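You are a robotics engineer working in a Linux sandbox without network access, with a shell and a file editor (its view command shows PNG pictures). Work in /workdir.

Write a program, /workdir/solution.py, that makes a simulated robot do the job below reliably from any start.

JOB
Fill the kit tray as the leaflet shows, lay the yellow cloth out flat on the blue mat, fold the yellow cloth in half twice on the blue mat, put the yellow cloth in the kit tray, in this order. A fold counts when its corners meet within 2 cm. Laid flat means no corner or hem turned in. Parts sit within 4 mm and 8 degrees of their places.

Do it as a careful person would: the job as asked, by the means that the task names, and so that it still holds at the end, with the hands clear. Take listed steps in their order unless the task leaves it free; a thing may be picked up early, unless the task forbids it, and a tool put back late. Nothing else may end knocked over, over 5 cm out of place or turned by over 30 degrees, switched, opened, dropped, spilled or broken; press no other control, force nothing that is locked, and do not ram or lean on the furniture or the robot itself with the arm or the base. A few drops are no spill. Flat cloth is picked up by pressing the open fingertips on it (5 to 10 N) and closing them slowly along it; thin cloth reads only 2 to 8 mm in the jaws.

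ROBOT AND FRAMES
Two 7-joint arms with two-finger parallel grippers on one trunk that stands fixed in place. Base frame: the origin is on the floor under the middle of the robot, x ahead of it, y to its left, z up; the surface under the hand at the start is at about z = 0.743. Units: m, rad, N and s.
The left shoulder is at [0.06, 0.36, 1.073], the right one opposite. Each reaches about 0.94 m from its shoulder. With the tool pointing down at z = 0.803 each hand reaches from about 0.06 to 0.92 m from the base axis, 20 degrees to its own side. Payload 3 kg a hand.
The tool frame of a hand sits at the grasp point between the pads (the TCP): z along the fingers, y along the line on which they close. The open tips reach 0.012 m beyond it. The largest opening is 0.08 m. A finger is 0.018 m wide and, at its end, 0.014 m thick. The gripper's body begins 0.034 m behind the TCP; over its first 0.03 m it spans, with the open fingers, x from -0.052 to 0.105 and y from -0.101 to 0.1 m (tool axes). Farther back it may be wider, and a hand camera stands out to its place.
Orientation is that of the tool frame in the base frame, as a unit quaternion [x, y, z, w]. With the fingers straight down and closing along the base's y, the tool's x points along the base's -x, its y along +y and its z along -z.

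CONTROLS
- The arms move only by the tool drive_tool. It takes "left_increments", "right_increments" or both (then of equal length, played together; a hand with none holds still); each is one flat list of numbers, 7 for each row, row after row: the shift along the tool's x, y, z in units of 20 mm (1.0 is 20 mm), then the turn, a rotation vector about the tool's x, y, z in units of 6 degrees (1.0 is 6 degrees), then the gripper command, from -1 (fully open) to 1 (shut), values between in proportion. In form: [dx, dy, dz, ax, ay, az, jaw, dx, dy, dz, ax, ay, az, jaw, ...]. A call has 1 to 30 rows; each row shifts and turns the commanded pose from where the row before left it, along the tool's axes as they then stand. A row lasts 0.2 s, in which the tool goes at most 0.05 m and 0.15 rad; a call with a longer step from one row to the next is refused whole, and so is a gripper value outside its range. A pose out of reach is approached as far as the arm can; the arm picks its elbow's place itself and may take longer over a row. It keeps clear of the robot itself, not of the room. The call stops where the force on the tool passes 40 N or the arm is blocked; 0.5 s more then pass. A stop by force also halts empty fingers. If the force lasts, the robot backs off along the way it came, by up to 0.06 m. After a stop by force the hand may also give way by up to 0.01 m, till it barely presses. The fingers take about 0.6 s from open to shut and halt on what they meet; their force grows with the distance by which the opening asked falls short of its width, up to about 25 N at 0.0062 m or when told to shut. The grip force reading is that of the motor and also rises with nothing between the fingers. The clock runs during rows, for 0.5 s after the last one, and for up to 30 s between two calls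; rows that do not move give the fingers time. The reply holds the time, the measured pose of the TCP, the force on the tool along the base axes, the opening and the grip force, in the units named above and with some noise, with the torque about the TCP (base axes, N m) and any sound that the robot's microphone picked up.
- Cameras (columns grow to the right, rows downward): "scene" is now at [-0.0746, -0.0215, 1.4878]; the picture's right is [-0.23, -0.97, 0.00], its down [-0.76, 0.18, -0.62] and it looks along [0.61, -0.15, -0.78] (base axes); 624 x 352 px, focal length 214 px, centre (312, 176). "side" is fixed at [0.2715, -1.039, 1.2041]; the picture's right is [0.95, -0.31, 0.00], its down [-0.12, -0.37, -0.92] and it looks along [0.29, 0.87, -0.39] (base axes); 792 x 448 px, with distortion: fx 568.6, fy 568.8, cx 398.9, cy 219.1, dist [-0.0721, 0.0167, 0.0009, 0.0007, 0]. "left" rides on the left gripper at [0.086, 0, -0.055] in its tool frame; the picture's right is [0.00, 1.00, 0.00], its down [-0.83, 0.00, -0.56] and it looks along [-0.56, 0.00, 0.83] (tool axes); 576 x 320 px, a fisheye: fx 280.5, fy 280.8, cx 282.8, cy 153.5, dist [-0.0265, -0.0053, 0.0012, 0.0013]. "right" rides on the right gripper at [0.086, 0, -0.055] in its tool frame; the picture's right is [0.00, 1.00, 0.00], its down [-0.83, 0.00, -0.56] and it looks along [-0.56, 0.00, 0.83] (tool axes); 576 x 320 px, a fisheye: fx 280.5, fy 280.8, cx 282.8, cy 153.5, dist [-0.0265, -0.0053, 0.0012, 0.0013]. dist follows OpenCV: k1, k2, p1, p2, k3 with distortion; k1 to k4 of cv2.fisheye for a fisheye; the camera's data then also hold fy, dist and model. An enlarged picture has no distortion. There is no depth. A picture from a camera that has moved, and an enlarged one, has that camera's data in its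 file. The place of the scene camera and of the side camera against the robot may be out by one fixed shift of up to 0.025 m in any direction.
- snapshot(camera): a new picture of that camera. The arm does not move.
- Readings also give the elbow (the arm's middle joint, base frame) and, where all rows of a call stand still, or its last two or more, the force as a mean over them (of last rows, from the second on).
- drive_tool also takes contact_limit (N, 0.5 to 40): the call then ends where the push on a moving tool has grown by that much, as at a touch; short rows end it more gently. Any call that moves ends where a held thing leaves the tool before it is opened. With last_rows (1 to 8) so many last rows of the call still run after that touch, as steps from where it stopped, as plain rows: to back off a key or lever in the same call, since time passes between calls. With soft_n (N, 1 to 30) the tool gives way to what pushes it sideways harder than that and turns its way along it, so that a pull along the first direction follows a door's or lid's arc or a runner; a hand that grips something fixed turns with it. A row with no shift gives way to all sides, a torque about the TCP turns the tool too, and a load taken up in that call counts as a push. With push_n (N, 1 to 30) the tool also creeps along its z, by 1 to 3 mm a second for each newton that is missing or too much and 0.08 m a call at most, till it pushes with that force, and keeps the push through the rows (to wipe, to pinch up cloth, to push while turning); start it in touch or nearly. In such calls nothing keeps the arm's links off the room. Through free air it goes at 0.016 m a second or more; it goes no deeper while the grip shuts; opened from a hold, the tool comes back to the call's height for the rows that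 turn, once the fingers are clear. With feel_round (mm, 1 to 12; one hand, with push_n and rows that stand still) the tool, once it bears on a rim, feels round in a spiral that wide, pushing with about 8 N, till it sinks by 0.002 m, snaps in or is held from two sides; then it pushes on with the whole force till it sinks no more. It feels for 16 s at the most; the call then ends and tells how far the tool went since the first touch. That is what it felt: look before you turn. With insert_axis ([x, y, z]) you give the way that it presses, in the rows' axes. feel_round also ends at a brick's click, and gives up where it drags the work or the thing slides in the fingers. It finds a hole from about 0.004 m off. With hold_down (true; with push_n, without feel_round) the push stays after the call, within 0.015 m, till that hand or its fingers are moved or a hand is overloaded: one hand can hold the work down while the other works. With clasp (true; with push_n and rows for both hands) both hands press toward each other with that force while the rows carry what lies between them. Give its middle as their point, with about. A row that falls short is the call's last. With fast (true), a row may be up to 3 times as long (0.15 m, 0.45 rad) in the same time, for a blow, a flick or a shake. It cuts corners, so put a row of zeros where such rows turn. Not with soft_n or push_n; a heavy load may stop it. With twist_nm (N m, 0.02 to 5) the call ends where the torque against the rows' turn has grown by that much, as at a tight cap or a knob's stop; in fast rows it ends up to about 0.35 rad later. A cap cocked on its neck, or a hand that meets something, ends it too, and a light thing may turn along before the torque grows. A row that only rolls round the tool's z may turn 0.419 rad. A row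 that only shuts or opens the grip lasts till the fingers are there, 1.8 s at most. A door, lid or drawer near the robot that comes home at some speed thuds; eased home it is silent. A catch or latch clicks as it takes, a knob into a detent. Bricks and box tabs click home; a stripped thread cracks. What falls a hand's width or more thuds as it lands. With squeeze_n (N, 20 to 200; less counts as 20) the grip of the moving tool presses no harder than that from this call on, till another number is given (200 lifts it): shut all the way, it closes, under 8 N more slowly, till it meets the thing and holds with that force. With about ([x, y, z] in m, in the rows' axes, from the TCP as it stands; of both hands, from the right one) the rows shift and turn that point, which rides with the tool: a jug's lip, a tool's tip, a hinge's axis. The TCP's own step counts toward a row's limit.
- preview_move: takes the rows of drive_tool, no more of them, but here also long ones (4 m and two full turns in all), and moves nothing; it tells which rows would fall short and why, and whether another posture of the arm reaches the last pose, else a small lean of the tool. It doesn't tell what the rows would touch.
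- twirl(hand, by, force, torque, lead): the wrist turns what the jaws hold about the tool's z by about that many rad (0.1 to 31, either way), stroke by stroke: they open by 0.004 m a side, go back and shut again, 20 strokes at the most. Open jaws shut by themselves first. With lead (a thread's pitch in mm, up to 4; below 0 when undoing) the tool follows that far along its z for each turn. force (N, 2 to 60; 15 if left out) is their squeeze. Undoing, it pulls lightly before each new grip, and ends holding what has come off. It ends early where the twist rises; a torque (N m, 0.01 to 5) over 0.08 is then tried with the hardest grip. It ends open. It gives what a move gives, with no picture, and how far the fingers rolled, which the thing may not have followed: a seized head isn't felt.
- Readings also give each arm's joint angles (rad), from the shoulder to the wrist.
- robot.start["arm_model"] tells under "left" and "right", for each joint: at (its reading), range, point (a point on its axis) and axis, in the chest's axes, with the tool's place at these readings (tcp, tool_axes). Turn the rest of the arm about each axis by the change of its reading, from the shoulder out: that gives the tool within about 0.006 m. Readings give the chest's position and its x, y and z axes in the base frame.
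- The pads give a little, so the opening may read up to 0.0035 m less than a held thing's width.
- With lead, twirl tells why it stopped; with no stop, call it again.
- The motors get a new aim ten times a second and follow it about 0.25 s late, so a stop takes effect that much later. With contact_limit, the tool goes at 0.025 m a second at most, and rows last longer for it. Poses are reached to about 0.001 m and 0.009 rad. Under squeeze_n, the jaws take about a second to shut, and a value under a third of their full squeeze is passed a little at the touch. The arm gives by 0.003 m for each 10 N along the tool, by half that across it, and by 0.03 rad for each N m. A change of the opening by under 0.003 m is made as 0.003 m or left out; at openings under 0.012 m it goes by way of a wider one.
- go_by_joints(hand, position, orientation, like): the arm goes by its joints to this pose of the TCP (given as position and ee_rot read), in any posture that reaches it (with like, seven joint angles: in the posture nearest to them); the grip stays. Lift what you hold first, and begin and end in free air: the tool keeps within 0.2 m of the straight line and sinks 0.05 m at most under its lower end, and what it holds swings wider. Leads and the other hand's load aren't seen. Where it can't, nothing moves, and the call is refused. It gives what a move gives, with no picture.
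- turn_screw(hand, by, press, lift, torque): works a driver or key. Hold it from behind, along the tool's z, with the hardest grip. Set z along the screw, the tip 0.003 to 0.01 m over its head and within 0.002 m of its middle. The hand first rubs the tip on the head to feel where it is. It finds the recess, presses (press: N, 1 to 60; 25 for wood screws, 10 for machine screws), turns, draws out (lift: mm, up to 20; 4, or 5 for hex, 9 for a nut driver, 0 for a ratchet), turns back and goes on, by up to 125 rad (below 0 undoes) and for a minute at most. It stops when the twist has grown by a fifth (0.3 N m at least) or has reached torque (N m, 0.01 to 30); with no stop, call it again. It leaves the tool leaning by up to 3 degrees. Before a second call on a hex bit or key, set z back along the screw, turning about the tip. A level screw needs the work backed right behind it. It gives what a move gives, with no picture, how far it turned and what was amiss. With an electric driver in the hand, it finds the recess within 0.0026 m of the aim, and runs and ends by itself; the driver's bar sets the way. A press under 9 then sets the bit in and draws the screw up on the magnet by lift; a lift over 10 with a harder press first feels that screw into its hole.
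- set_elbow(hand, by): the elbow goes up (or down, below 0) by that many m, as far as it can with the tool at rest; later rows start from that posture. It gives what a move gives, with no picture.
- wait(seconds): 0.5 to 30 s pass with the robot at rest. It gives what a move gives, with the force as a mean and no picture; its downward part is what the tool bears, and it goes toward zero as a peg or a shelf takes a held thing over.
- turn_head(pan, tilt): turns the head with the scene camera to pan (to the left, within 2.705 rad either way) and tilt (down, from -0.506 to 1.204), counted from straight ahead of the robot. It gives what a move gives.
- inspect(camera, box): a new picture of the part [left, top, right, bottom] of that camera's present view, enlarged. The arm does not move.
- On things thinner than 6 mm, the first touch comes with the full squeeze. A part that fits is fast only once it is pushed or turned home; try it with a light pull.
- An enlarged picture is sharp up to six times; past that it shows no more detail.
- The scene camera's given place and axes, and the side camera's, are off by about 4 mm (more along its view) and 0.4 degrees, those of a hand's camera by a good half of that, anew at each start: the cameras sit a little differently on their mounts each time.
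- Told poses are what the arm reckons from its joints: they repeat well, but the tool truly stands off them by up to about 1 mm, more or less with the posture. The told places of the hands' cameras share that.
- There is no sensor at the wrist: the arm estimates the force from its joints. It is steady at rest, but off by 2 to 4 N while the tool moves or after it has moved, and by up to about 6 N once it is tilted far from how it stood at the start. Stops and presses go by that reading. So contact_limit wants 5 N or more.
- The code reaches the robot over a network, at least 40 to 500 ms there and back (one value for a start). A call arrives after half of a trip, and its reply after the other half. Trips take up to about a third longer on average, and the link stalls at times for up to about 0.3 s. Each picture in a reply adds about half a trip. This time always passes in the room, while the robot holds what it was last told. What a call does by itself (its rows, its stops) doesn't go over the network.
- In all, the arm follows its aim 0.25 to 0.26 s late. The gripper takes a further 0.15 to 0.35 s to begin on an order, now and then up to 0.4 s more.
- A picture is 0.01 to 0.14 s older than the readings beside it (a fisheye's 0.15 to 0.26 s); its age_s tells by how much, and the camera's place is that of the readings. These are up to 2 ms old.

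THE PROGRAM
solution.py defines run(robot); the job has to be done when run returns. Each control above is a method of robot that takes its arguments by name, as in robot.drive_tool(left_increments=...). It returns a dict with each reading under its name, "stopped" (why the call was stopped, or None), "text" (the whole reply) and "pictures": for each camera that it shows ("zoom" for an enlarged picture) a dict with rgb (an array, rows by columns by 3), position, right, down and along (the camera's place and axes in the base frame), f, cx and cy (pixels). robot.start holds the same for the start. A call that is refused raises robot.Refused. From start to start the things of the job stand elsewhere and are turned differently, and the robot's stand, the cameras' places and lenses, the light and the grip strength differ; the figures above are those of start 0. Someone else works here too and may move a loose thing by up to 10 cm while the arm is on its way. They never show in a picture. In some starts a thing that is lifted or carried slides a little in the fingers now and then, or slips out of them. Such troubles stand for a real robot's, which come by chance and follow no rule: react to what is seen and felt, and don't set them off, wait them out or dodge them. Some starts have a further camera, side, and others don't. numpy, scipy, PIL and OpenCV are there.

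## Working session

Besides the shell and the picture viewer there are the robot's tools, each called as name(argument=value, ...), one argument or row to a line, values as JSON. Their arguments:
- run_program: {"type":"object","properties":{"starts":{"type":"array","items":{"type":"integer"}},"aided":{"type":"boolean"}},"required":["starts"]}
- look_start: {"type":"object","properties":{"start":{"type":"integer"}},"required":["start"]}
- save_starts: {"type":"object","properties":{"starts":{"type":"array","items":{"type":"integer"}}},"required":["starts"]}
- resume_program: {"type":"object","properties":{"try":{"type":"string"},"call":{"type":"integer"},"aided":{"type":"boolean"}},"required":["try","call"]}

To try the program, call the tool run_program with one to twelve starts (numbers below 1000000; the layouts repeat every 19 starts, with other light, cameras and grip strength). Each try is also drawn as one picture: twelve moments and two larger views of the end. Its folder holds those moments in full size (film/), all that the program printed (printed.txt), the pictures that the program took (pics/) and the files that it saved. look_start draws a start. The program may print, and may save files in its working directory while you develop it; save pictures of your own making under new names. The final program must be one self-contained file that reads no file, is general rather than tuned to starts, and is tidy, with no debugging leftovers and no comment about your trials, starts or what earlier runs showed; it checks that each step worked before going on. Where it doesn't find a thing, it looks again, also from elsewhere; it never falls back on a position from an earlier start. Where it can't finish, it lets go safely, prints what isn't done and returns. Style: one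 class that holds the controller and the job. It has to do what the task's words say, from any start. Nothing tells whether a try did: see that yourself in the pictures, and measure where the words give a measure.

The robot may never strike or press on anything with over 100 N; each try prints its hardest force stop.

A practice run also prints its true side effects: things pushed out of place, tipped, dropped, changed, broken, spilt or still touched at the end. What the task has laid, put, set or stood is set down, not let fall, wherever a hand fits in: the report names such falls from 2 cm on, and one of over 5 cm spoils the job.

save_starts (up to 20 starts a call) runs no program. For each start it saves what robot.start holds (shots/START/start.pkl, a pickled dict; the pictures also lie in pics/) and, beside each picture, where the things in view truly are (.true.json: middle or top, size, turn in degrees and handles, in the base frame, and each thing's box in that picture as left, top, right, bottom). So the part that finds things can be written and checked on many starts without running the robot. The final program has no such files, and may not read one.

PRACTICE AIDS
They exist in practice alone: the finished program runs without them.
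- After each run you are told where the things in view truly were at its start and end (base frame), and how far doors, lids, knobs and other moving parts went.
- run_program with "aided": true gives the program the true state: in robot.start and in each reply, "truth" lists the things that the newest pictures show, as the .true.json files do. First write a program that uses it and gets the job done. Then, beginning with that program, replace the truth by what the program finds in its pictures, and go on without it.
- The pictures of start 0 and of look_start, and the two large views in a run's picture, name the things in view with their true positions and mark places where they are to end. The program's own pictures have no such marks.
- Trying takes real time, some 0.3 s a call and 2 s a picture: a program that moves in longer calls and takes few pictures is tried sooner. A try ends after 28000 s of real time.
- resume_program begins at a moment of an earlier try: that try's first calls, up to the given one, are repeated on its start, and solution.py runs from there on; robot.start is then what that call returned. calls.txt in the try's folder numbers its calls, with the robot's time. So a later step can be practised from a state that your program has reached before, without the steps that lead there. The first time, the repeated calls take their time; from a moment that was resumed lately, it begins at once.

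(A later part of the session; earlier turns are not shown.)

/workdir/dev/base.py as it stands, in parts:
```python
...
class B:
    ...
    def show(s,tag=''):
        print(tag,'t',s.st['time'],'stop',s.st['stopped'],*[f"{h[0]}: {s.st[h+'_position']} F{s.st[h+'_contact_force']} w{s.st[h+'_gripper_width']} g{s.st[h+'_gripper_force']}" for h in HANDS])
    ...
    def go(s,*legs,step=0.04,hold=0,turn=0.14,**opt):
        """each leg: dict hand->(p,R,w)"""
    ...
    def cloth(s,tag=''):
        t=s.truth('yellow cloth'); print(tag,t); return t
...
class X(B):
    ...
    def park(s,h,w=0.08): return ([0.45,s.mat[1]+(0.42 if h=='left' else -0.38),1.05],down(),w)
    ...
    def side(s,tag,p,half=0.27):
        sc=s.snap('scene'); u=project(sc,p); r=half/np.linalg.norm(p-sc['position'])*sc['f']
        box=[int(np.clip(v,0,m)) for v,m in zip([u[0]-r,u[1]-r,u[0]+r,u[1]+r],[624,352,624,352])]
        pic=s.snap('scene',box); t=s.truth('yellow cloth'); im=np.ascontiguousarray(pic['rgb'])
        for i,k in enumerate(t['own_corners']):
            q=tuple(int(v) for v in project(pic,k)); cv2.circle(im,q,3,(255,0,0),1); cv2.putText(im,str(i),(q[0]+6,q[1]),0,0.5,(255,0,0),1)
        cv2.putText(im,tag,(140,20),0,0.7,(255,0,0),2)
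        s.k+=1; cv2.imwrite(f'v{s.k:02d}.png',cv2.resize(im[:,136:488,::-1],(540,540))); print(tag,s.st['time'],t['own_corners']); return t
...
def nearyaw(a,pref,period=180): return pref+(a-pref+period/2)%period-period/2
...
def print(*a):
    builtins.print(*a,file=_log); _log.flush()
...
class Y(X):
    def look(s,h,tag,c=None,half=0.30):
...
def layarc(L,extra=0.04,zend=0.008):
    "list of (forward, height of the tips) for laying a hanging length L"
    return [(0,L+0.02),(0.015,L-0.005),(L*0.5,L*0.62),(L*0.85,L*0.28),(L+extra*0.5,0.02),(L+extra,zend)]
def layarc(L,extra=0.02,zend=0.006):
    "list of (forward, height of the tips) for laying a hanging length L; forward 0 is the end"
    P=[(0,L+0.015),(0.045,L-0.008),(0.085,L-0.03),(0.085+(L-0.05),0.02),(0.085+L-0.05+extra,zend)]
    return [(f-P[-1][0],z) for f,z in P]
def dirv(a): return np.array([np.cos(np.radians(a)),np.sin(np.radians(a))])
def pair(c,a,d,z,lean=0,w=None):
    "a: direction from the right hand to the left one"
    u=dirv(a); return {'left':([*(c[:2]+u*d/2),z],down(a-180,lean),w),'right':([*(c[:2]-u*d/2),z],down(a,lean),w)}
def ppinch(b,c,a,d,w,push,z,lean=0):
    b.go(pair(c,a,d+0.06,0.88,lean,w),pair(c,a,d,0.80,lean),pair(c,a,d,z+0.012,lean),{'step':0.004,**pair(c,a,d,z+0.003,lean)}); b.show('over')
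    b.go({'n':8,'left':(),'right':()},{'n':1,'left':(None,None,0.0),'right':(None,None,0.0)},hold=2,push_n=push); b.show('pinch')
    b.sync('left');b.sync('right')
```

View /workdir/dev/m.png

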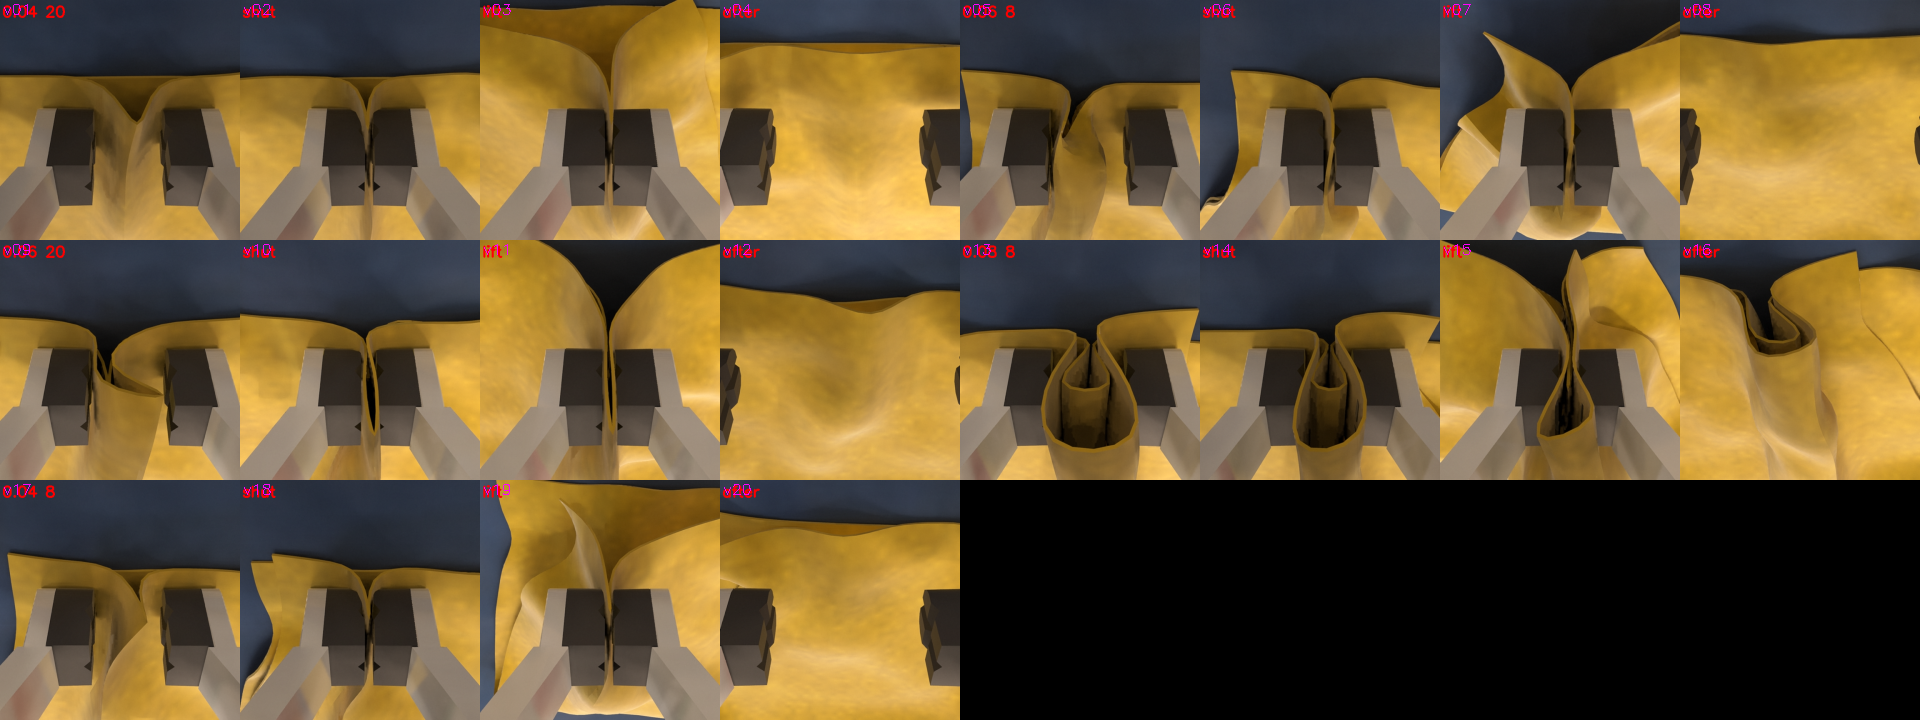

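```bash
cd /workdir; ls; ls dev; ls runs; cat dev/base.py
```

```text
dev
pics
runs
shots
solution.py
start0
base.py
e1.py
e10.py
e2.py
e3.py
e4.py
e5.py
e6.py
e7.py
e8.py
e9.py
last.sh
m.png
mont.py
summ.py
tile.py
002_start0
003_start0
004_start0
004_start2
004_start3
004_start9
005_start0
005_start13
005_start2
005_start3
005_start9
006_start9
007_start9
008_start9
009_start9
010_start9
011_start9
012_start9
import numpy as np, cv2, time, json
from scipy.spatial.transform import Rotation as Rot
HANDS=('left','right')
def down(yaw=0.0,pitch=0.0,roll=0.0):
    return Rot.from_euler('z',yaw,degrees=True)*Rot.from_euler('y',-pitch,degrees=True)*Rot.from_euler('x',roll,degrees=True)*Rot.from_quat([0,1,0,0])
def jawv(w): return float(np.clip(1-w/0.04,-1,1))
class B:
    def __init__(s,robot):
        s.robot=robot; s.st=dict(robot.start); s.aim={}; s.w={}
        for h in HANDS:
            s.sync(h); w=s.st[h+'_gripper_width']; s.w[h]=w if w>0.012 else 0
    def pos(s,h): return np.array(s.st[h+'_position'])
    def rot(s,h): return Rot.from_quat(s.st[h+'_ee_rot'])
    def sync(s,h): s.aim[h]=(s.pos(h),s.rot(h))
    def call(s,n,**k):
        r=getattr(s.robot,n)(**k); s.st.update(r); return r
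    def truth(s,name,key=None):
        tr=s.st['truth']
        if isinstance(tr,dict): tr=tr['things']
        for t in tr:
            if t['name']==name and (key is None or key in t): return t
    def show(s,tag=''):
        print(tag,'t',s.st['time'],'stop',s.st['stopped'],*[f"{h[0]}: {s.st[h+'_position']} F{s.st[h+'_contact_force']} w{s.st[h+'_gripper_width']} g{s.st[h+'_gripper_force']}" for h in HANDS])
    def play(s,tracks,**opt):
        n=max(len(t) for t in tracks.values()); rows={}
        for h,t in tracks.items():
            t=list(t)+[t[-1]]*(n-len(t)); p,R=s.aim[h]; out=[]
            for q,Q,w in t:
                out.append([*(R.inv().apply(q-p)/0.02),*((R.inv()*Q).as_rotvec()/np.radians(6)),jawv(w)]); p,R=q,Q
            rows[h]=out; s.aim[h]=(p,R); s.w[h]=w
        for i in range(0,n,30):
            r=s.call('drive_tool',**{h+'_increments':[float(x) for row in rows[h][i:i+30] for x in row] for h in rows},**opt)
            if r['stopped']:
                print('STOP',r['stopped'])
                for h in rows: s.sync(h)
                break
        return r
    def go(s,*legs,step=0.04,hold=0,turn=0.14,**opt):
        """each leg: dict hand->(p,R,w)"""
        cur={h:(*s.aim[h],s.w[h]) for h in HANDS if any(h in l for l in legs)}; tr={h:[] for h in cur}
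        for leg in legs:
            tg={}
            for h in cur:
                t=list(leg.get(h,()))+[None]*3
                tg[h]=(cur[h][0] if t[0] is None else np.array(t[0],float),cur[h][1] if t[1] is None else t[1],cur[h][2] if t[2] is None else t[2])
            n=leg.get('n') or max(1,int(np.ceil(max(max(np.linalg.norm(tg[h][0]-cur[h][0])/leg.get('step',step),(cur[h][1].inv()*tg[h][1]).magnitude()/turn) for h in cur))))
            for h in cur:
                p,R,w=cur[h];q,Q,v=tg[h];rv=(R.inv()*Q).as_rotvec()
                tr[h]+=[(p+(q-p)*k/n,R*Rot.from_rotvec(rv*k/n),w+(v-w)*k/n) for k in range(1,n+1)]
            cur=tg
        for h in tr: tr[h]+=[cur[h]]*hold
        return s.play(tr,**opt)
    def snap(s,cam,box=None):
        r=s.call('snapshot',camera=cam) if box is None else s.call('inspect',camera=cam,box=box)
        return r['pictures'][cam if box is None else 'zoom']
    def cloth(s,tag=''):
        t=s.truth('yellow cloth'); print(tag,t); return t
    def save(s,name,pic): cv2.imwrite(name+'.png',pic['rgb'][...,::-1])
def project(pic,P):
    d=np.asarray(P,float)-pic['position']; x,y,z=d@pic['right'],d@pic['down'],d@pic['along']
    if pic.get('model')=='fisheye':
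        r=np.hypot(x,y)+1e-9; t=np.arctan2(r,z); k=pic['dist']; t=t*(1+k[0]*t**2+k[1]*t**4+k[2]*t**6+k[3]*t**8)
        return np.stack([pic['cx']+pic['f']*t*x/r,pic['cy']+pic['fy']*t*y/r],-1)
    z=np.maximum(z,1e-6)
    return np.stack([pic['cx']+pic['f']*x/z,pic['cy']+pic['f']*y/z],-1)
def topview(pic,c,half=0.27,res=0.001,z=0.745):
    n=int(2*half/res); a=half-(np.arange(n)+0.5)*res
    X,Y=np.meshgrid(c[0]+a,c[1]+a,indexing='ij')
    uv=project(pic,np.stack([X,Y,X*0+z],-1)).astype(np.float32)
    return cv2.remap(pic['rgb'],uv[...,0]-0.5,uv[...,1]-0.5,cv2.INTER_LINEAR)
class X(B):
    def __init__(s,robot):
        super().__init__(robot); s.k=0
        s.mat=np.array(s.truth('blue mat')['top']); s.zt=0.7555
    def park(s,h,w=0.08): return ([0.45,s.mat[1]+(0.42 if h=='left' else -0.38),1.05],down(),w)
    def top(s,h,tag,c=None):
        c=s.mat if c is None else c
        s.go({h:([c[0]-0.05,c[1],1.10],down(0,-22))},hold=2)
        pic=s.snap(h,[130,0,436,240]); t=s.truth('yellow cloth')
        im=np.ascontiguousarray(topview(pic,c))
        for i,k in enumerate(t['own_corners']):
            q=(int((c[1]+0.27-k[1])*1000),int((c[0]+0.27-k[0])*1000)); cv2.circle(im,q,4,(255,0,0),1); cv2.putText(im,str(i),(q[0]+6,q[1]),0,0.6,(255,0,0),2)
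        cv2.putText(im,f"{tag} {t['lies_open']}",(5,20),0,0.7,(255,255,255),2)
        s.k+=1; cv2.imwrite(f'v{s.k:02d}.png',im[...,::-1]); print(tag,s.st['time'],t['own_corners'],t['lies_open'],t['top_z']); return t
    def side(s,tag,p,half=0.27):
        sc=s.snap('scene'); u=project(sc,p); r=half/np.linalg.norm(p-sc['position'])*sc['f']
        box=[int(np.clip(v,0,m)) for v,m in zip([u[0]-r,u[1]-r,u[0]+r,u[1]+r],[624,352,624,352])]
        pic=s.snap('scene',box); t=s.truth('yellow cloth'); im=np.ascontiguousarray(pic['rgb'])
        for i,k in enumerate(t['own_corners']):
            q=tuple(int(v) for v in project(pic,k)); cv2.circle(im,q,3,(255,0,0),1); cv2.putText(im,str(i),(q[0]+6,q[1]),0,0.5,(255,0,0),1)
        cv2.putText(im,tag,(140,20),0,0.7,(255,0,0),2)
        s.k+=1; cv2.imwrite(f'v{s.k:02d}.png',cv2.resize(im[:,136:488,::-1],(540,540))); print(tag,s.st['time'],t['own_corners']); return t
    def pinch(s,G,w=0.04,z=None,push=6):
        z=s.zt if z is None else z
        s.go({h:([*g[:2],0.83],down(g[2]),w) for h,g in G.items()},{h:([*g[:2],z+0.012],) for h,g in G.items()},{'step':0.004,**{h:([*g[:2],z+0.002],) for h,g in G.items()}})
        s.go({'n':4,**{h:() for h in G}},{'n':8,**{h:(None,None,0.0) for h in G}},hold=2,push_n=push); s.show('pinch')
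        for h in G: s.sync(h)
def nearyaw(a,pref,period=180): return pref+(a-pref+period/2)%period-period/2
import builtins
_log=open('log.txt','w')
def print(*a):
    builtins.print(*a,file=_log); _log.flush()
def ymask(im):
    f=cv2.GaussianBlur(im.astype(np.float32),(0,0),1.0); R,G,Bl=f[...,0],f[...,1],f[...,2]
    m=(((G-Bl)/(G+5)>0.42)&(G>0.55*R)).astype(np.uint8)
    m=cv2.morphologyEx(m,cv2.MORPH_CLOSE,np.ones((3,3),np.uint8))
    cs,_=cv2.findContours(m,cv2.RETR_EXTERNAL,cv2.CHAIN_APPROX_NONE)
    return max(cs,key=cv2.contourArea)[:,0,:]
def resample(P,ds=0.002):
    P=np.vstack([P,P[:1]]); d=np.r_[0,np.cumsum(np.linalg.norm(np.diff(P,axis=0),axis=1))]
    t=np.arange(0,d[-1],ds); Q=np.stack([np.interp(t,d,P[:,0]),np.interp(t,d,P[:,1])],1)
    a=np.sum(Q[:,0]*np.roll(Q[:,1],-1)-Q[:,1]*np.roll(Q[:,0],-1))
    return Q if a>0 else Q[::-1]
def unit(v): return v/np.linalg.norm(v,axis=-1,keepdims=True)
def ang(v): return np.degrees(np.arctan2(v[1],v[0]))
class Y(X):
    def look(s,h,tag,c=None,half=0.30):
        c=s.mat+[0,0.05,0] if c is None else c
        s.go({h:([s.mat[0]-0.05,c[1]-0.05,1.13],down(0,-22))},hold=2)
        pic=s.snap(h,[110,0,456,240]); t=s.truth('yellow cloth')
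        im=np.ascontiguousarray(topview(pic,c,half)); C=ymask(im)
        P=resample(np.stack([c[0]+half-(C[:,1]+0.5)*0.001,c[1]+half-(C[:,0]+0.5)*0.001],1))
        s.px=lambda k:(int((c[1]+half-k[1])*1000),int((c[0]+half-k[0])*1000))
        for i,k in enumerate(t['own_corners']):
            q=s.px(k); cv2.circle(im,q,4,(255,0,0),1); cv2.putText(im,str(i),(q[0]+6,q[1]),0,0.7,(255,0,0),2)
        cv2.putText(im,f"{tag} {t['lies_open']}",(60,24),0,0.8,(255,255,255),2)
        s.k+=1; s.im=im; s.mark(); print(tag,s.st['time'],t['own_corners'],t['lies_open'],t['top_z']); return t,P
    def mark(s,g=None,w=0.04):
        if g is not None:
            d=np.array([np.cos(np.radians(g[2]+90)),np.sin(np.radians(g[2]+90))])*w/2
            cv2.line(s.im,s.px(g[:2]-d),s.px(g[:2]+d),(0,255,0),2)
        cv2.imwrite(f'v{s.k:02d}.png',s.im[...,::-1])
    def pinch(s,G,w=0.04,z=None,push=7,n=3):
        z=s.zt if z is None else z
        s.go({h:([*g[:2],0.84],down(g[2]),w) for h,g in G.items()},{h:([*g[:2],z+0.012],) for h,g in G.items()},{'step':0.004,**{h:([*g[:2],z+0.003],) for h,g in G.items()}})
        s.go({'n':6,**{h:() for h in G}},{'n':n,**{h:(None,None,0.0) for h in G}},hold=1,push_n=push); s.show('pinch')
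        for h in G: s.sync(h)
    def shake(s,hs,d,n=3):
        P={h:s.aim[h][0] for h in hs}; legs=[]
        for i in range(n):
            legs+=[{'n':1,**{h:(P[h]+d,) for h in hs}},{'n':1,**{h:(P[h],) for h in hs}}]
        s.go(*legs,hold=6,fast=True)
    def stretch(s,dmax):
        s.go({'left':(),'right':(),'n':3}); f0=s.st['right_contact_force'][1]-s.st['left_contact_force'][1]
        while True:
            pl,pr=s.aim['left'][0],s.aim['right'][0]
            if pl[1]-pr[1]>dmax: break
            s.go({'left':(pl+[0,0.005,0],),'right':(pr-[0,0.005,0],),'n':1},hold=2)
            f=(s.st['right_contact_force'][1]-s.st['left_contact_force'][1]-f0)/2
            print('stretch',round(s.pos('left')[1]-s.pos('right')[1],4),round(f,1),s.st['left_gripper_width'],s.st['right_gripper_width'])
            if f>4: break
        return s.pos('left')[1]-s.pos('right')[1]
def corner_at(P,i,k=10):
    a,b=unit(P[(i+k)%len(P)]-P[i]),unit(P[i-k]-P[i]); return a,b,unit(a+b)
def yaw_of(R): 
    x=R.apply([-1,0,0]); return ang(x)
def inner(k,i,j):
    "unit vectors at corner i: toward corner j, and inward across that hem"
    u=unit((k[j]-k[i])[:2]); n=np.array([-u[1],u[0]])
    return u,n*np.sign(n@(k.mean(0)-k[i])[:2])
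def layarc(L,extra=0.04,zend=0.008):
    "list of (forward, height of the tips) for laying a hanging length L"
    return [(0,L+0.02),(0.015,L-0.005),(L*0.5,L*0.62),(L*0.85,L*0.28),(L+extra*0.5,0.02),(L+extra,zend)]
def layarc(L,extra=0.02,zend=0.006):
    "list of (forward, height of the tips) for laying a hanging length L; forward 0 is the end"
    P=[(0,L+0.015),(0.045,L-0.008),(0.085,L-0.03),(0.085+(L-0.05),0.02),(0.085+L-0.05+extra,zend)]
    return [(f-P[-1][0],z) for f,z in P]
def dirv(a): return np.array([np.cos(np.radians(a)),np.sin(np.radians(a))])
def pair(c,a,d,z,lean=0,w=None):
    "a: direction from the right hand to the left one"
    u=dirv(a); return {'left':([*(c[:2]+u*d/2),z],down(a-180,lean),w),'right':([*(c[:2]-u*d/2),z],down(a,lean),w)}
def ppinch(b,c,a,d,w,push,z,lean=0):
    b.go(pair(c,a,d+0.06,0.88,lean,w),pair(c,a,d,0.80,lean),pair(c,a,d,z+0.012,lean),{'step':0.004,**pair(c,a,d,z+0.003,lean)}); b.show('over')
    b.go({'n':8,'left':(),'right':()},{'n':1,'left':(None,None,0.0),'right':(None,None,0.0)},hold=2,push_n=push); b.show('pinch')
    b.sync('left');b.sync('right')
```

```bash
cd /workdir; for f in dev/e8.py dev/e9.py dev/e10.py dev/last.sh dev/tile.py dev/summ.py; do echo "=== $f"; cat $f; done
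```

```text
=== dev/e8.py
def run(robot):
    b=Y(robot); t0=time.time(); m=b.mat
    k=np.array(b.truth('yellow cloth')['own_corners'])[:,:2]; w=0.04
    ml,mr=(k[2]+k[3])/2,(k[0]+k[1])/2; a=ang(ml-mr); d=np.linalg.norm(ml-mr)-0.04; c=(ml+mr)/2
    ppinch(b,c,a,d,w,8,0.7555); L=0.137
    a1=140; f=dirv(a1+90); e=m[:2]+[0,0.02]+f*0.06; arc=layarc(L)
    b.go(pair(c,a,d,0.92),pair(e+f*arc[0][0],a1,d,0.92),hold=3,step=0.02); b.side('hang',np.array([*(e+f*arc[0][0]),0.85]),0.2)
    b.go(*[pair(e+f*s,a1,d,0.7555+z) for s,z in arc],step=0.02); b.show('laid')
    b.go(pair(e,a1,d,0.7615,w=0.02),pair(e+f*0.035,a1,d,0.7615),pair(e+f*0.035,a1,d,0.88),{'left':b.park('left')},step=0.02)
    t,P=b.look('right','fold1',c=m); k=np.array(t['own_corners'])[:,:2]; print(np.linalg.norm(k[0]-k[1]),np.linalg.norm(k[2]-k[3]))
    (cx,cy),(s1,s2),th=cv2.minAreaRect((P*1000).astype(np.float32)); print(s1,s2,th)
    a=nearyaw(th if s1<s2 else th+90,90); c=np.array([cx,cy])/1000; d=min(s1,s2)/1000-0.04; lean=20
    ppinch(b,c,a,d,0.04,8,0.7595,lean); L=0.137
    a1=90; f=dirv(180); e=m[:2]+[-0.06,0.0]; arc=layarc(L)
    b.go(pair(c,a,d,0.92,lean),pair(e+f*arc[0][0],a1,d,0.92,lean),hold=3,step=0.02); b.side('hang',np.array([*(e+f*arc[0][0]),0.85]),0.2); b.show('hang')
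    b.go(*[pair(e+f*s,a1,d,0.7595+z,lean) for s,z in arc],step=0.02); b.show('laid')
    b.go(pair(e,a1,d,0.7655,lean,w=0.02),pair(e+f*0.035,a1,d,0.7655,lean),pair(e+f*0.035,a1,d+0.06,0.88,lean),{'left':b.park('left')},step=0.02)
    t,P=b.look('right','fold2',c=m); k=np.array(t['own_corners'])[:,:2]; print(np.round(np.linalg.norm(k[:,None]-k[None],axis=2),3))
    print('real',time.time()-t0)
=== dev/e9.py
def run(robot):
    b=Y(robot); t0=time.time(); m=b.mat
    for a in (90,60,45):
      for lean in (0,12,20,28):
        b.go(pair(m,a,0.3,0.9,lean))
        b.go(pair(m,a,0.06,0.9,lean),step=0.01,hold=2)
        print(a,lean,round(np.linalg.norm(b.pos('left')-b.pos('right')),3),b.pos('left'),b.pos('right'),b.st['stopped'])
        b.sync('left');b.sync('right')
    b.go(pair(m,90,0.3,0.9,0),{'left':b.park('left')})
    t,P=b.look('right','fold1',c=m)
    (cx,cy),(s1,s2),th=cv2.minAreaRect((P*1000).astype(np.float32)); print(s1,s2,th)
    a=nearyaw(th if s1<s2 else th+90,90); c=np.array([cx,cy])/1000; d=min(s1,s2)/1000-0.036; lean=22
    b.go(pair(c,a,0.35,0.95,lean))
    ppinch(b,c,a,d,0.04,8,0.7595,lean); L=0.137
    a1=90; f=dirv(180); e=m[:2]+[-0.06,0.0]; arc=layarc(L)
    b.go(pair(c,a,d,0.92,lean),pair(e+f*arc[0][0],a1,d,0.92,lean),hold=3,step=0.02); b.side('hang',np.array([*(e+f*arc[0][0]),0.85]),0.2); b.show('hang')
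    b.go(*[pair(e+f*s,a1,d,0.7595+z,lean) for s,z in arc],step=0.02); b.show('laid')
    b.go(pair(e,a1,d,0.7655,lean,w=0.02),pair(e+f*0.035,a1,d,0.7655,lean),pair(e+f*0.035,a1,d+0.06,0.88,lean),{'left':b.park('left')},step=0.02)
    t,P=b.look('right','fold2',c=m); k=np.array(t['own_corners'])[:,:2]; print(np.round(np.linalg.norm(k[:,None]-k[None],axis=2),3))
    print('real',time.time()-t0)
=== dev/e10.py
def run(robot):
    b=Y(robot); t0=time.time(); m=b.mat
    b.go({'right':b.park('right')}); h='left'
    def shot(h,tag):
        pic=b.snap(h,[203,180,363,300]); im=np.ascontiguousarray(pic['rgb']); t=b.truth('yellow cloth')
        cv2.putText(im,tag,(5,40),0,1.2,(255,0,0),3); b.k+=1; cv2.imwrite(f'v{b.k:02d}.png',im[...,::-1]); return np.array(t['own_corners'])
    for (f,w,push) in V:
        k=np.array(b.truth('yellow cloth')['own_corners'])[:,:2]; e=k[1]+(k[2]-k[1])*f; u=unit(k[2]-k[1]); n=np.array([-u[1],u[0]])
        g=e+n*0.018; z=0.7575; yaw=ang(n)-360*(ang(n)>0)
        b.go({h:([*g,0.82],down(yaw),w)},{h:([*g,z+0.012],)},{'step':0.004,h:([*g,z+0.002],)})
        b.go({'n':8,h:()},push_n=push);b.sync(h);b.show('down')
        b.go({'n':1,h:(None,None,0.02)},hold=1,push_n=push); b.sync(h); shot(h,f'{w} {push}')
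        b.go({'n':1,h:(None,None,0.0)},hold=3,push_n=push); b.sync(h); b.show(f'{w} {push}'); p=b.pos(h); shot(h,'shut')
        b.go({h:(p+[0,0,0.04],)},hold=2); k=shot(h,'lift'); print('  width',b.st['left_gripper_width'],k.tolist())
        b.go({h:(p+[0,0,0.002],)},step=0.006); b.go({'n':4,h:()},{'n':1,h:(None,None,w)},hold=1,push_n=push); b.sync(h)
        b.go({h:(p+[0,0,0.02],)}); shot(h,'after')
    print('real',time.time()-t0)
V=[(0.2,0.04,20),(0.8,0.06,8),(0.5,0.06,20),(0.2,0.08,8),(0.8,0.04,8)]
=== dev/last.sh
#!/bin/bash
# usage: last.sh cols width  -> tile v*.png of the newest run batch, one row a start
cd /workdir; n=$(ls runs | tail -1 | cut -d_ -f1)
python3 - "$n" "$@" <<'P'
import sys,glob,numpy as np,cv2,re
n,cols,w=sys.argv[1],int(sys.argv[2]),int(sys.argv[3]); first=int(sys.argv[4]) if len(sys.argv)>4 else 0
rows=[]
for d in sorted(glob.glob(f'runs/{n}_*'),key=lambda d:int(re.findall(r'start(\d+)',d)[0])):
    ims=[cv2.resize(cv2.imread(f),(w,w),interpolation=cv2.INTER_AREA) for f in sorted(glob.glob(d+'/v*.png'))[first:first+cols]]
    ims+=[np.zeros((w,w,3),np.uint8)]*(cols-len(ims)); r=np.hstack(ims); cv2.putText(r,d.split('start')[1],(2,w-6),0,0.6,(255,0,255),2); rows.append(r)
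cv2.imwrite('dev/m.png',np.vstack(rows))
P
=== dev/tile.py
import sys,cv2,numpy as np,os
def tile(files,out,cols=2,w=None):
    ims=[cv2.imread(f) if isinstance(f,str) else f for f in files]
    if w: ims=[cv2.resize(i,(w,int(i.shape[0]*w/i.shape[1])),interpolation=cv2.INTER_AREA) for i in ims]
    H=max(i.shape[0] for i in ims);W=max(i.shape[1] for i in ims)
    rows=(len(ims)+cols-1)//cols
    m=np.zeros((rows*H,cols*W,3),np.uint8)
    for k,i in enumerate(ims):
        m[k//cols*H:k//cols*H+i.shape[0],k%cols*W:k%cols*W+i.shape[1]]=i
        if isinstance(files[k],str): cv2.putText(m,os.path.basename(files[k])[:-4],(k%cols*W+3,k//cols*H+14),0,0.5,(255,0,255),1)
    cv2.imwrite(out,m)
if __name__=='__main__':
    tile(sys.argv[3:],'/workdir/dev/m.png',int(sys.argv[1]),int(sys.argv[2]))
=== dev/summ.py
import pickle,json,glob
for s in range(19):
    d=pickle.load(open(f'shots/{s}/start.pkl','rb'))
    th={}
    for f in glob.glob(f'shots/{s}/pics/*.true.json'):
        for t in json.load(open(f))['things']:
            th[(t['name'],'top' in t)]=t
    print('==',s,list(d['pictures']),d['left_position'],d['right_position'],d['head pan, tilt'],d['chest position'],d['pictures']['scene']['f'])
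    for k,t in th.items():
        t=dict(t);t.pop('box',None);n=t.pop('name');t.pop('foot_top_z',None);t.pop('corners',None)
        print('   ',n,*[f'{a}={b}' for a,b in t.items()])
```

View /workdir/start0/pics/000_scene.png

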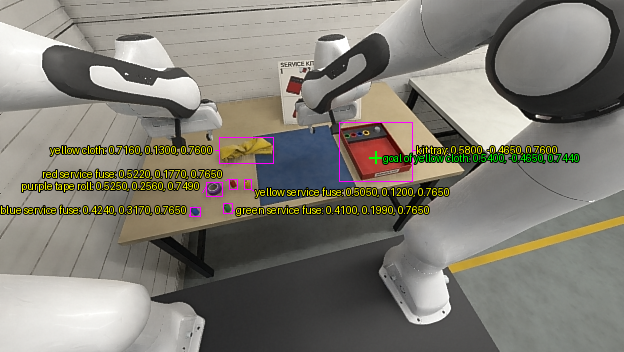

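View /workdir/start0/pics/000_side.png

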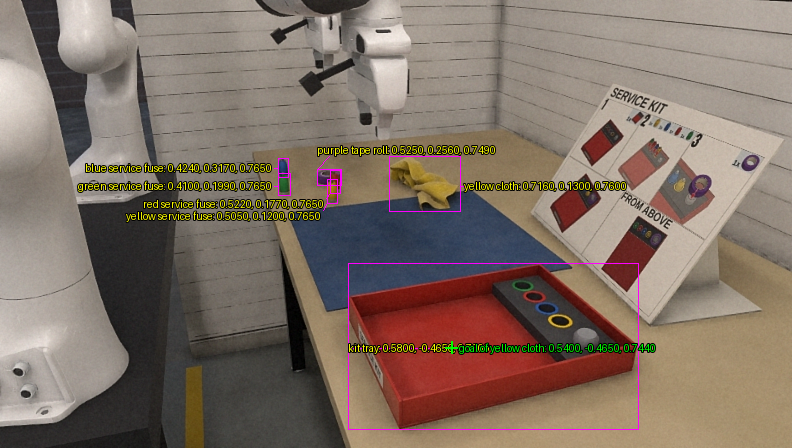

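```bash
cd /workdir; python3 dev/summ.py | head -60; ls runs/010_start9; cat runs/010_start9/calls.txt | tail -30 | cut -c1-150
```

```text
== 0 ['scene', 'right', 'left', 'side'] [0.5193, 0.2252, 1.0177] [0.5098, -0.2049, 0.9864] [-0.236, 0.897] [-0.0001, 0.0001, 1.0731] 213.8
    green service fuse centre=[0.41, 0.199, 0.765] size=[0.022, 0.022, 0.05] yaw=63.0 tilt=0
    red service fuse centre=[0.522, 0.177, 0.765] size=[0.022, 0.022, 0.05] yaw=118.0 tilt=0
    blue service fuse centre=[0.424, 0.317, 0.765] size=[0.022, 0.022, 0.05] yaw=-141.0 tilt=0
    yellow service fuse centre=[0.505, 0.12, 0.765] size=[0.022, 0.022, 0.05] yaw=-28.0 tilt=0
    purple tape roll centre=[0.525, 0.256, 0.749] size=[0.056, 0.056, 0.019] yaw=45.0 tilt=0
    yellow cloth centre=[0.716, 0.13, 0.76] top_z=0.801 own_corners=[[0.717, 0.244, 0.742], [0.683, 0.173, 0.741], [0.669, -0.004, 0.744], [0.754, 0.129, 0.755]] lies_open=0.22
    blue mat top=[0.61, -0.12, 0.743] size=[0.4, 0.42] yaw=-90.0
    kit tray top=[0.54, -0.465, 0.744] size=[0.216, 0.216] yaw=-90.0
    kit tray centre=[0.58, -0.465, 0.76] size=[0.228, 0.308, 0.04] yaw=-90.0 tilt=0
== 1 ['scene', 'right', 'left', 'side'] [0.516, 0.2573, 1.0295] [0.5794, -0.1493, 1.0286] [-0.033, 0.813] [0.0001, -0.0, 1.073] 286.1
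    green service fuse centre=[0.555, 0.367, 0.765] size=[0.022, 0.022, 0.05] yaw=113.0 tilt=0
    red service fuse centre=[0.491, 0.33, 0.765] size=[0.022, 0.022, 0.05] yaw=99.0 tilt=0
    blue service fuse centre=[0.611, 0.164, 0.765] size=[0.022, 0.022, 0.05] yaw=-81.0 tilt=0
    yellow service fuse centre=[0.492, 0.249, 0.765] size=[0.022, 0.022, 0.05] yaw=-9.0 tilt=0
    purple tape roll centre=[0.579, 0.275, 0.749] size=[0.056, 0.056, 0.019] yaw=74.0 tilt=0
    yellow cloth centre=[0.803, 0.257, 0.758] top_z=0.794 own_corners=[[0.84, 0.346, 0.741], [0.787, 0.277, 0.741], [0.7, 0.188, 0.741], [0.892, 0.2, 0.742]] lies_open=0.26
    blue mat top=[0.66, -0.07, 0.743] size=[0.4, 0.42] yaw=-90.0
    kit tray top=[0.59, -0.415, 0.744] size=[0.216, 0.216] yaw=-90.0
    kit tray centre=[0.63, -0.415, 0.76] size=[0.228, 0.308, 0.04] yaw=-90.0 tilt=0
== 2 ['scene', 'right', 'left', 'side'] [0.5399, 0.3839, 1.0831] [0.4061, -0.0595, 1.0624] [-0.133, 0.96] [0.0, 0.0001, 1.0729] 284.7
    green service fuse centre=[0.355, 0.205, 0.765] size=[0.022, 0.022, 0.05] yaw=42.0 tilt=0
    red service fuse centre=[0.437, 0.375, 0.765] size=[0.022, 0.022, 0.05] yaw=46.0 tilt=0
    blue service fuse centre=[0.3, 0.24, 0.765] size=[0.022, 0.022, 0.05] yaw=-159.0 tilt=0
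    yellow service fuse centre=[0.319, 0.287, 0.765] size=[0.022, 0.022, 0.05] yaw=104.0 tilt=0
    purple tape roll centre=[0.479, 0.29, 0.749] size=[0.056, 0.056, 0.019] yaw=-55.0 tilt=0
    yellow cloth centre=[0.579, 0.257, 0.757] top_z=0.8 own_corners=[[0.622, 0.357, 0.741], [0.572, 0.292, 0.74], [0.484, 0.179, 0.744], [0.62, 0.238, 0.743]] lies_open=0.2
    blue mat top=[0.51, -0.02, 0.743] size=[0.4, 0.42] yaw=-90.0
    kit tray top=[0.44, -0.365, 0.744] size=[0.216, 0.216] yaw=-90.0
== 3 ['scene', 'right', 'left', 'side'] [0.4941, 0.4597, 1.0421] [0.4816, -0.0549, 1.0139] [-0.024, 0.866] [-0.0, -0.0, 1.0728] 249.1
    green service fuse centre=[0.536, 0.388, 0.765] size=[0.022, 0.022, 0.05] yaw=-107.0 tilt=0
    red service fuse centre=[0.542, 0.439, 0.765] size=[0.022, 0.022, 0.05] yaw=121.0 tilt=0
    blue service fuse centre=[0.452, 0.457, 0.765] size=[0.022, 0.022, 0.05] yaw=46.0 tilt=0
    yellow service fuse centre=[0.427, 0.223, 0.765] size=[0.022, 0.022, 0.05] yaw=49.0 tilt=0
    purple tape roll centre=[0.519, 0.29, 0.749] size=[0.056, 0.056, 0.019] yaw=51.0 tilt=0
    yellow cloth centre=[0.706, 0.253, 0.758] top_z=0.805 own_corners=[[0.742, 0.346, 0.741], [0.7, 0.27, 0.741], [0.62, 0.17, 0.744], [0.647, 0.289, 0.741]] lies_open=0.24
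    blue mat top=[0.61, -0.02, 0.743] size=[0.4, 0.42] yaw=-90.0
    kit tray top=[0.54, -0.365, 0.744] size=[0.216, 0.216] yaw=-90.0
    kit tray centre=[0.58, -0.365, 0.76] size=[0.228, 0.308, 0.04] yaw=-90.0 tilt=0
== 4 ['scene', 'right', 'left', 'side'] [0.5109, 0.2987, 1.0422] [0.5073, -0.1465, 1.0361] [-0.155, 0.853] [-0.0, -0.0, 1.0731] 231.5
    green service fuse centre=[0.476, 0.241, 0.765] size=[0.022, 0.022, 0.05] yaw=13.0 tilt=0
    red service fuse centre=[0.479, 0.125, 0.765] size=[0.022, 0.022, 0.05] yaw=-175.0 tilt=0
    blue service fuse centre=[0.371, 0.134, 0.765] size=[0.022, 0.022, 0.05] yaw=-141.0 tilt=0
    yellow service fuse centre=[0.616, 0.153, 0.765] size=[0.022, 0.022, 0.05] yaw=-145.0 tilt=0
    purple tape roll centre=[0.579, 0.245, 0.749] size=[0.056, 0.056, 0.019] yaw=30.0 tilt=0
    yellow cloth centre=[0.765, 0.214, 0.761] top_z=0.806 own_corners=[[0.796, 0.308, 0.741], [0.75, 0.226, 0.741], [0.685, 0.103, 0.741], [0.701, 0.255, 0.741]] lies_open=0.24
    blue mat top=[0.61, -0.12, 0.743] size=[0.4, 0.42] yaw=-90.0
    kit tray top=[0.54, -0.465, 0.744] size=[0.216, 0.216] yaw=-90.0
    kit tray centre=[0.58, -0.465, 0.76] size=[0.228, 0.308, 0.04] yaw=-90.0 tilt=0
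== 5 ['scene', 'right', 'left', 'side'] [0.5931, 0.2683, 1.0037] [0.6036, -0.2701, 0.993] [-0.101, 0.855] [0.0002, 0.0, 1.0729] 222.1
    green service fuse centre=[0.503, 0.12, 0.765] size=[0.022, 0.022, 0.05] yaw=99.0 tilt=0
    red service fuse centre=[0.552, 0.155, 0.765] size=[0.022, 0.022, 0.05] yaw=126.0 tilt=0
    blue service fuse centre=[0.435, 0.272, 0.765] size=[0.022, 0.022, 0.05] yaw=-96.0 tilt=0
    yellow service fuse centre=[0.504, 0.21, 0.765] size=[0.022, 0.022, 0.05] yaw=155.0 tilt=0
    purple tape roll centre=[0.55, 0.381, 0.749] size=[0.056, 0.056, 0.019] yaw=166.0 tilt=0
    yellow cloth centre=[0.738, 0.196, 0.761] top_z=0.811 own_corners=[[0.778, 0.286, 0.741], [0.749, 0.201, 0.741], [0.67, 0.083, 0.743], [0.657, 0.203, 0.742]] lies_open=0.22
    blue mat top=[0.61, -0.12, 0.743] size=[0.4, 0.42] yaw=-90.0
    kit tray top=[0.54, -0.465, 0.744] size=[0.216, 0.216] yaw=-90.0
    kit tray centre=[0.58, -0.465, 0.76] size=[0.228, 0.308, 0.04] yaw=-90.0 tilt=0
    service kit leaflet centre=[0.982, -0.351, 0.873] size=[0.42, 0.193, 0.265] yaw=-79.0 tilt=0
calls.txt
film
film.png
log.txt
pics
printed.txt
solution.py
v01.png
v02.png
v03.png
v04.png
69 190.4 s drive_tool
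70 191.6 s drive_tool
71 192.1 s snapshot
72 192.7 s inspect
73 193.3 s inspect
74 194.1 s inspect
75 201.7 s drive_tool
76 204.0 s drive_tool
77 207.7 s drive_tool
78 208.3 s inspect
79 213.2 s drive_tool
80 221.2 s drive_tool
81 227.2 s drive_tool
82 227.7 s snapshot
83 228.3 s inspect
84 233.5 s drive_tool
85 240.8 s drive_tool
86 242.5 s drive_tool
87 247.4 s drive_tool
88 247.8 s inspect
89 252.3 s drive_tool
90 256.2 s drive_tool
91 257.4 s drive_tool
92 257.9 s snapshot
93 258.5 s inspect
94 260.0 s drive_tool
95 261.6 s drive_tool
96 264.0 s drive_tool
97 267.7 s drive_tool
98 268.2 s inspectTraceback (most recent call last):
  File "/workdir/dev/summ.py", line 11, in <module>
    print('   ',n,*[f'{a}={b}' for a,b in t.items()])
    ~~~~~^^^^^^^^^^^^^^^^^^^^^^^^^^^^^^^^^^^^^^^^^^^^
BrokenPipeError: [Errno 32] Broken pipe
```

```bash
cd /workdir; cat > dev/e11.py <<'E'
def spread(t):
    k=np.array(t['own_corners'])[:,:2]; D=np.linalg.norm(k[:,None]-k[None],axis=2)
    return [round(D[i,j]*1000) for i,j in((0,1),(2,3),(1,2),(0,3),(0,2),(1,3))]
def run(robot):
    b=Y(robot); t0=time.time(); m=b.mat
    t,P=b.look('right','fold1',c=m)
    (cx,cy),(s1,s2),th=cv2.minAreaRect((P*1000).astype(np.float32)); print(s1,s2,th)
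    a=nearyaw(th if s1<s2 else th+90,90); c=np.array([cx,cy])/1000; d=min(s1,s2)/1000-0.040; lean=12
    b.go(pair(c,a,0.35,0.95,lean))
    ppinch(b,c,a,d,0.06,10,0.7585,lean); L=0.135
    a1=45; f=dirv(a1-90); e=m[:2]+[0.0,0.0]+f*0.07; arc=layarc(L)
    b.go(pair(c,a,d,0.92,lean),pair(e+f*arc[0][0],a1,d,0.92,lean),hold=3,step=0.02); b.side('hang',np.array([*(e+f*arc[0][0]),0.85]),0.2); b.show('hang')
    b.go(*[pair(e+f*s,a1,d,0.7585+z,lean) for s,z in arc],step=0.02); b.show('laid'); print(spread(b.cloth()))
    b.go(pair(e,a1,d,0.7645,lean,w=0.025),pair(e+f*0.035,a1,d,0.7645,lean),pair(e+f*0.035,a1,d+0.06,0.88,lean),{'left':b.park('left')},step=0.02)
    t,P=b.look('right','fold2',c=m); print(spread(t))
    print('real',time.time()-t0)
E
cat dev/base.py dev/e11.py > solution.py
```

```text
(no output)
```

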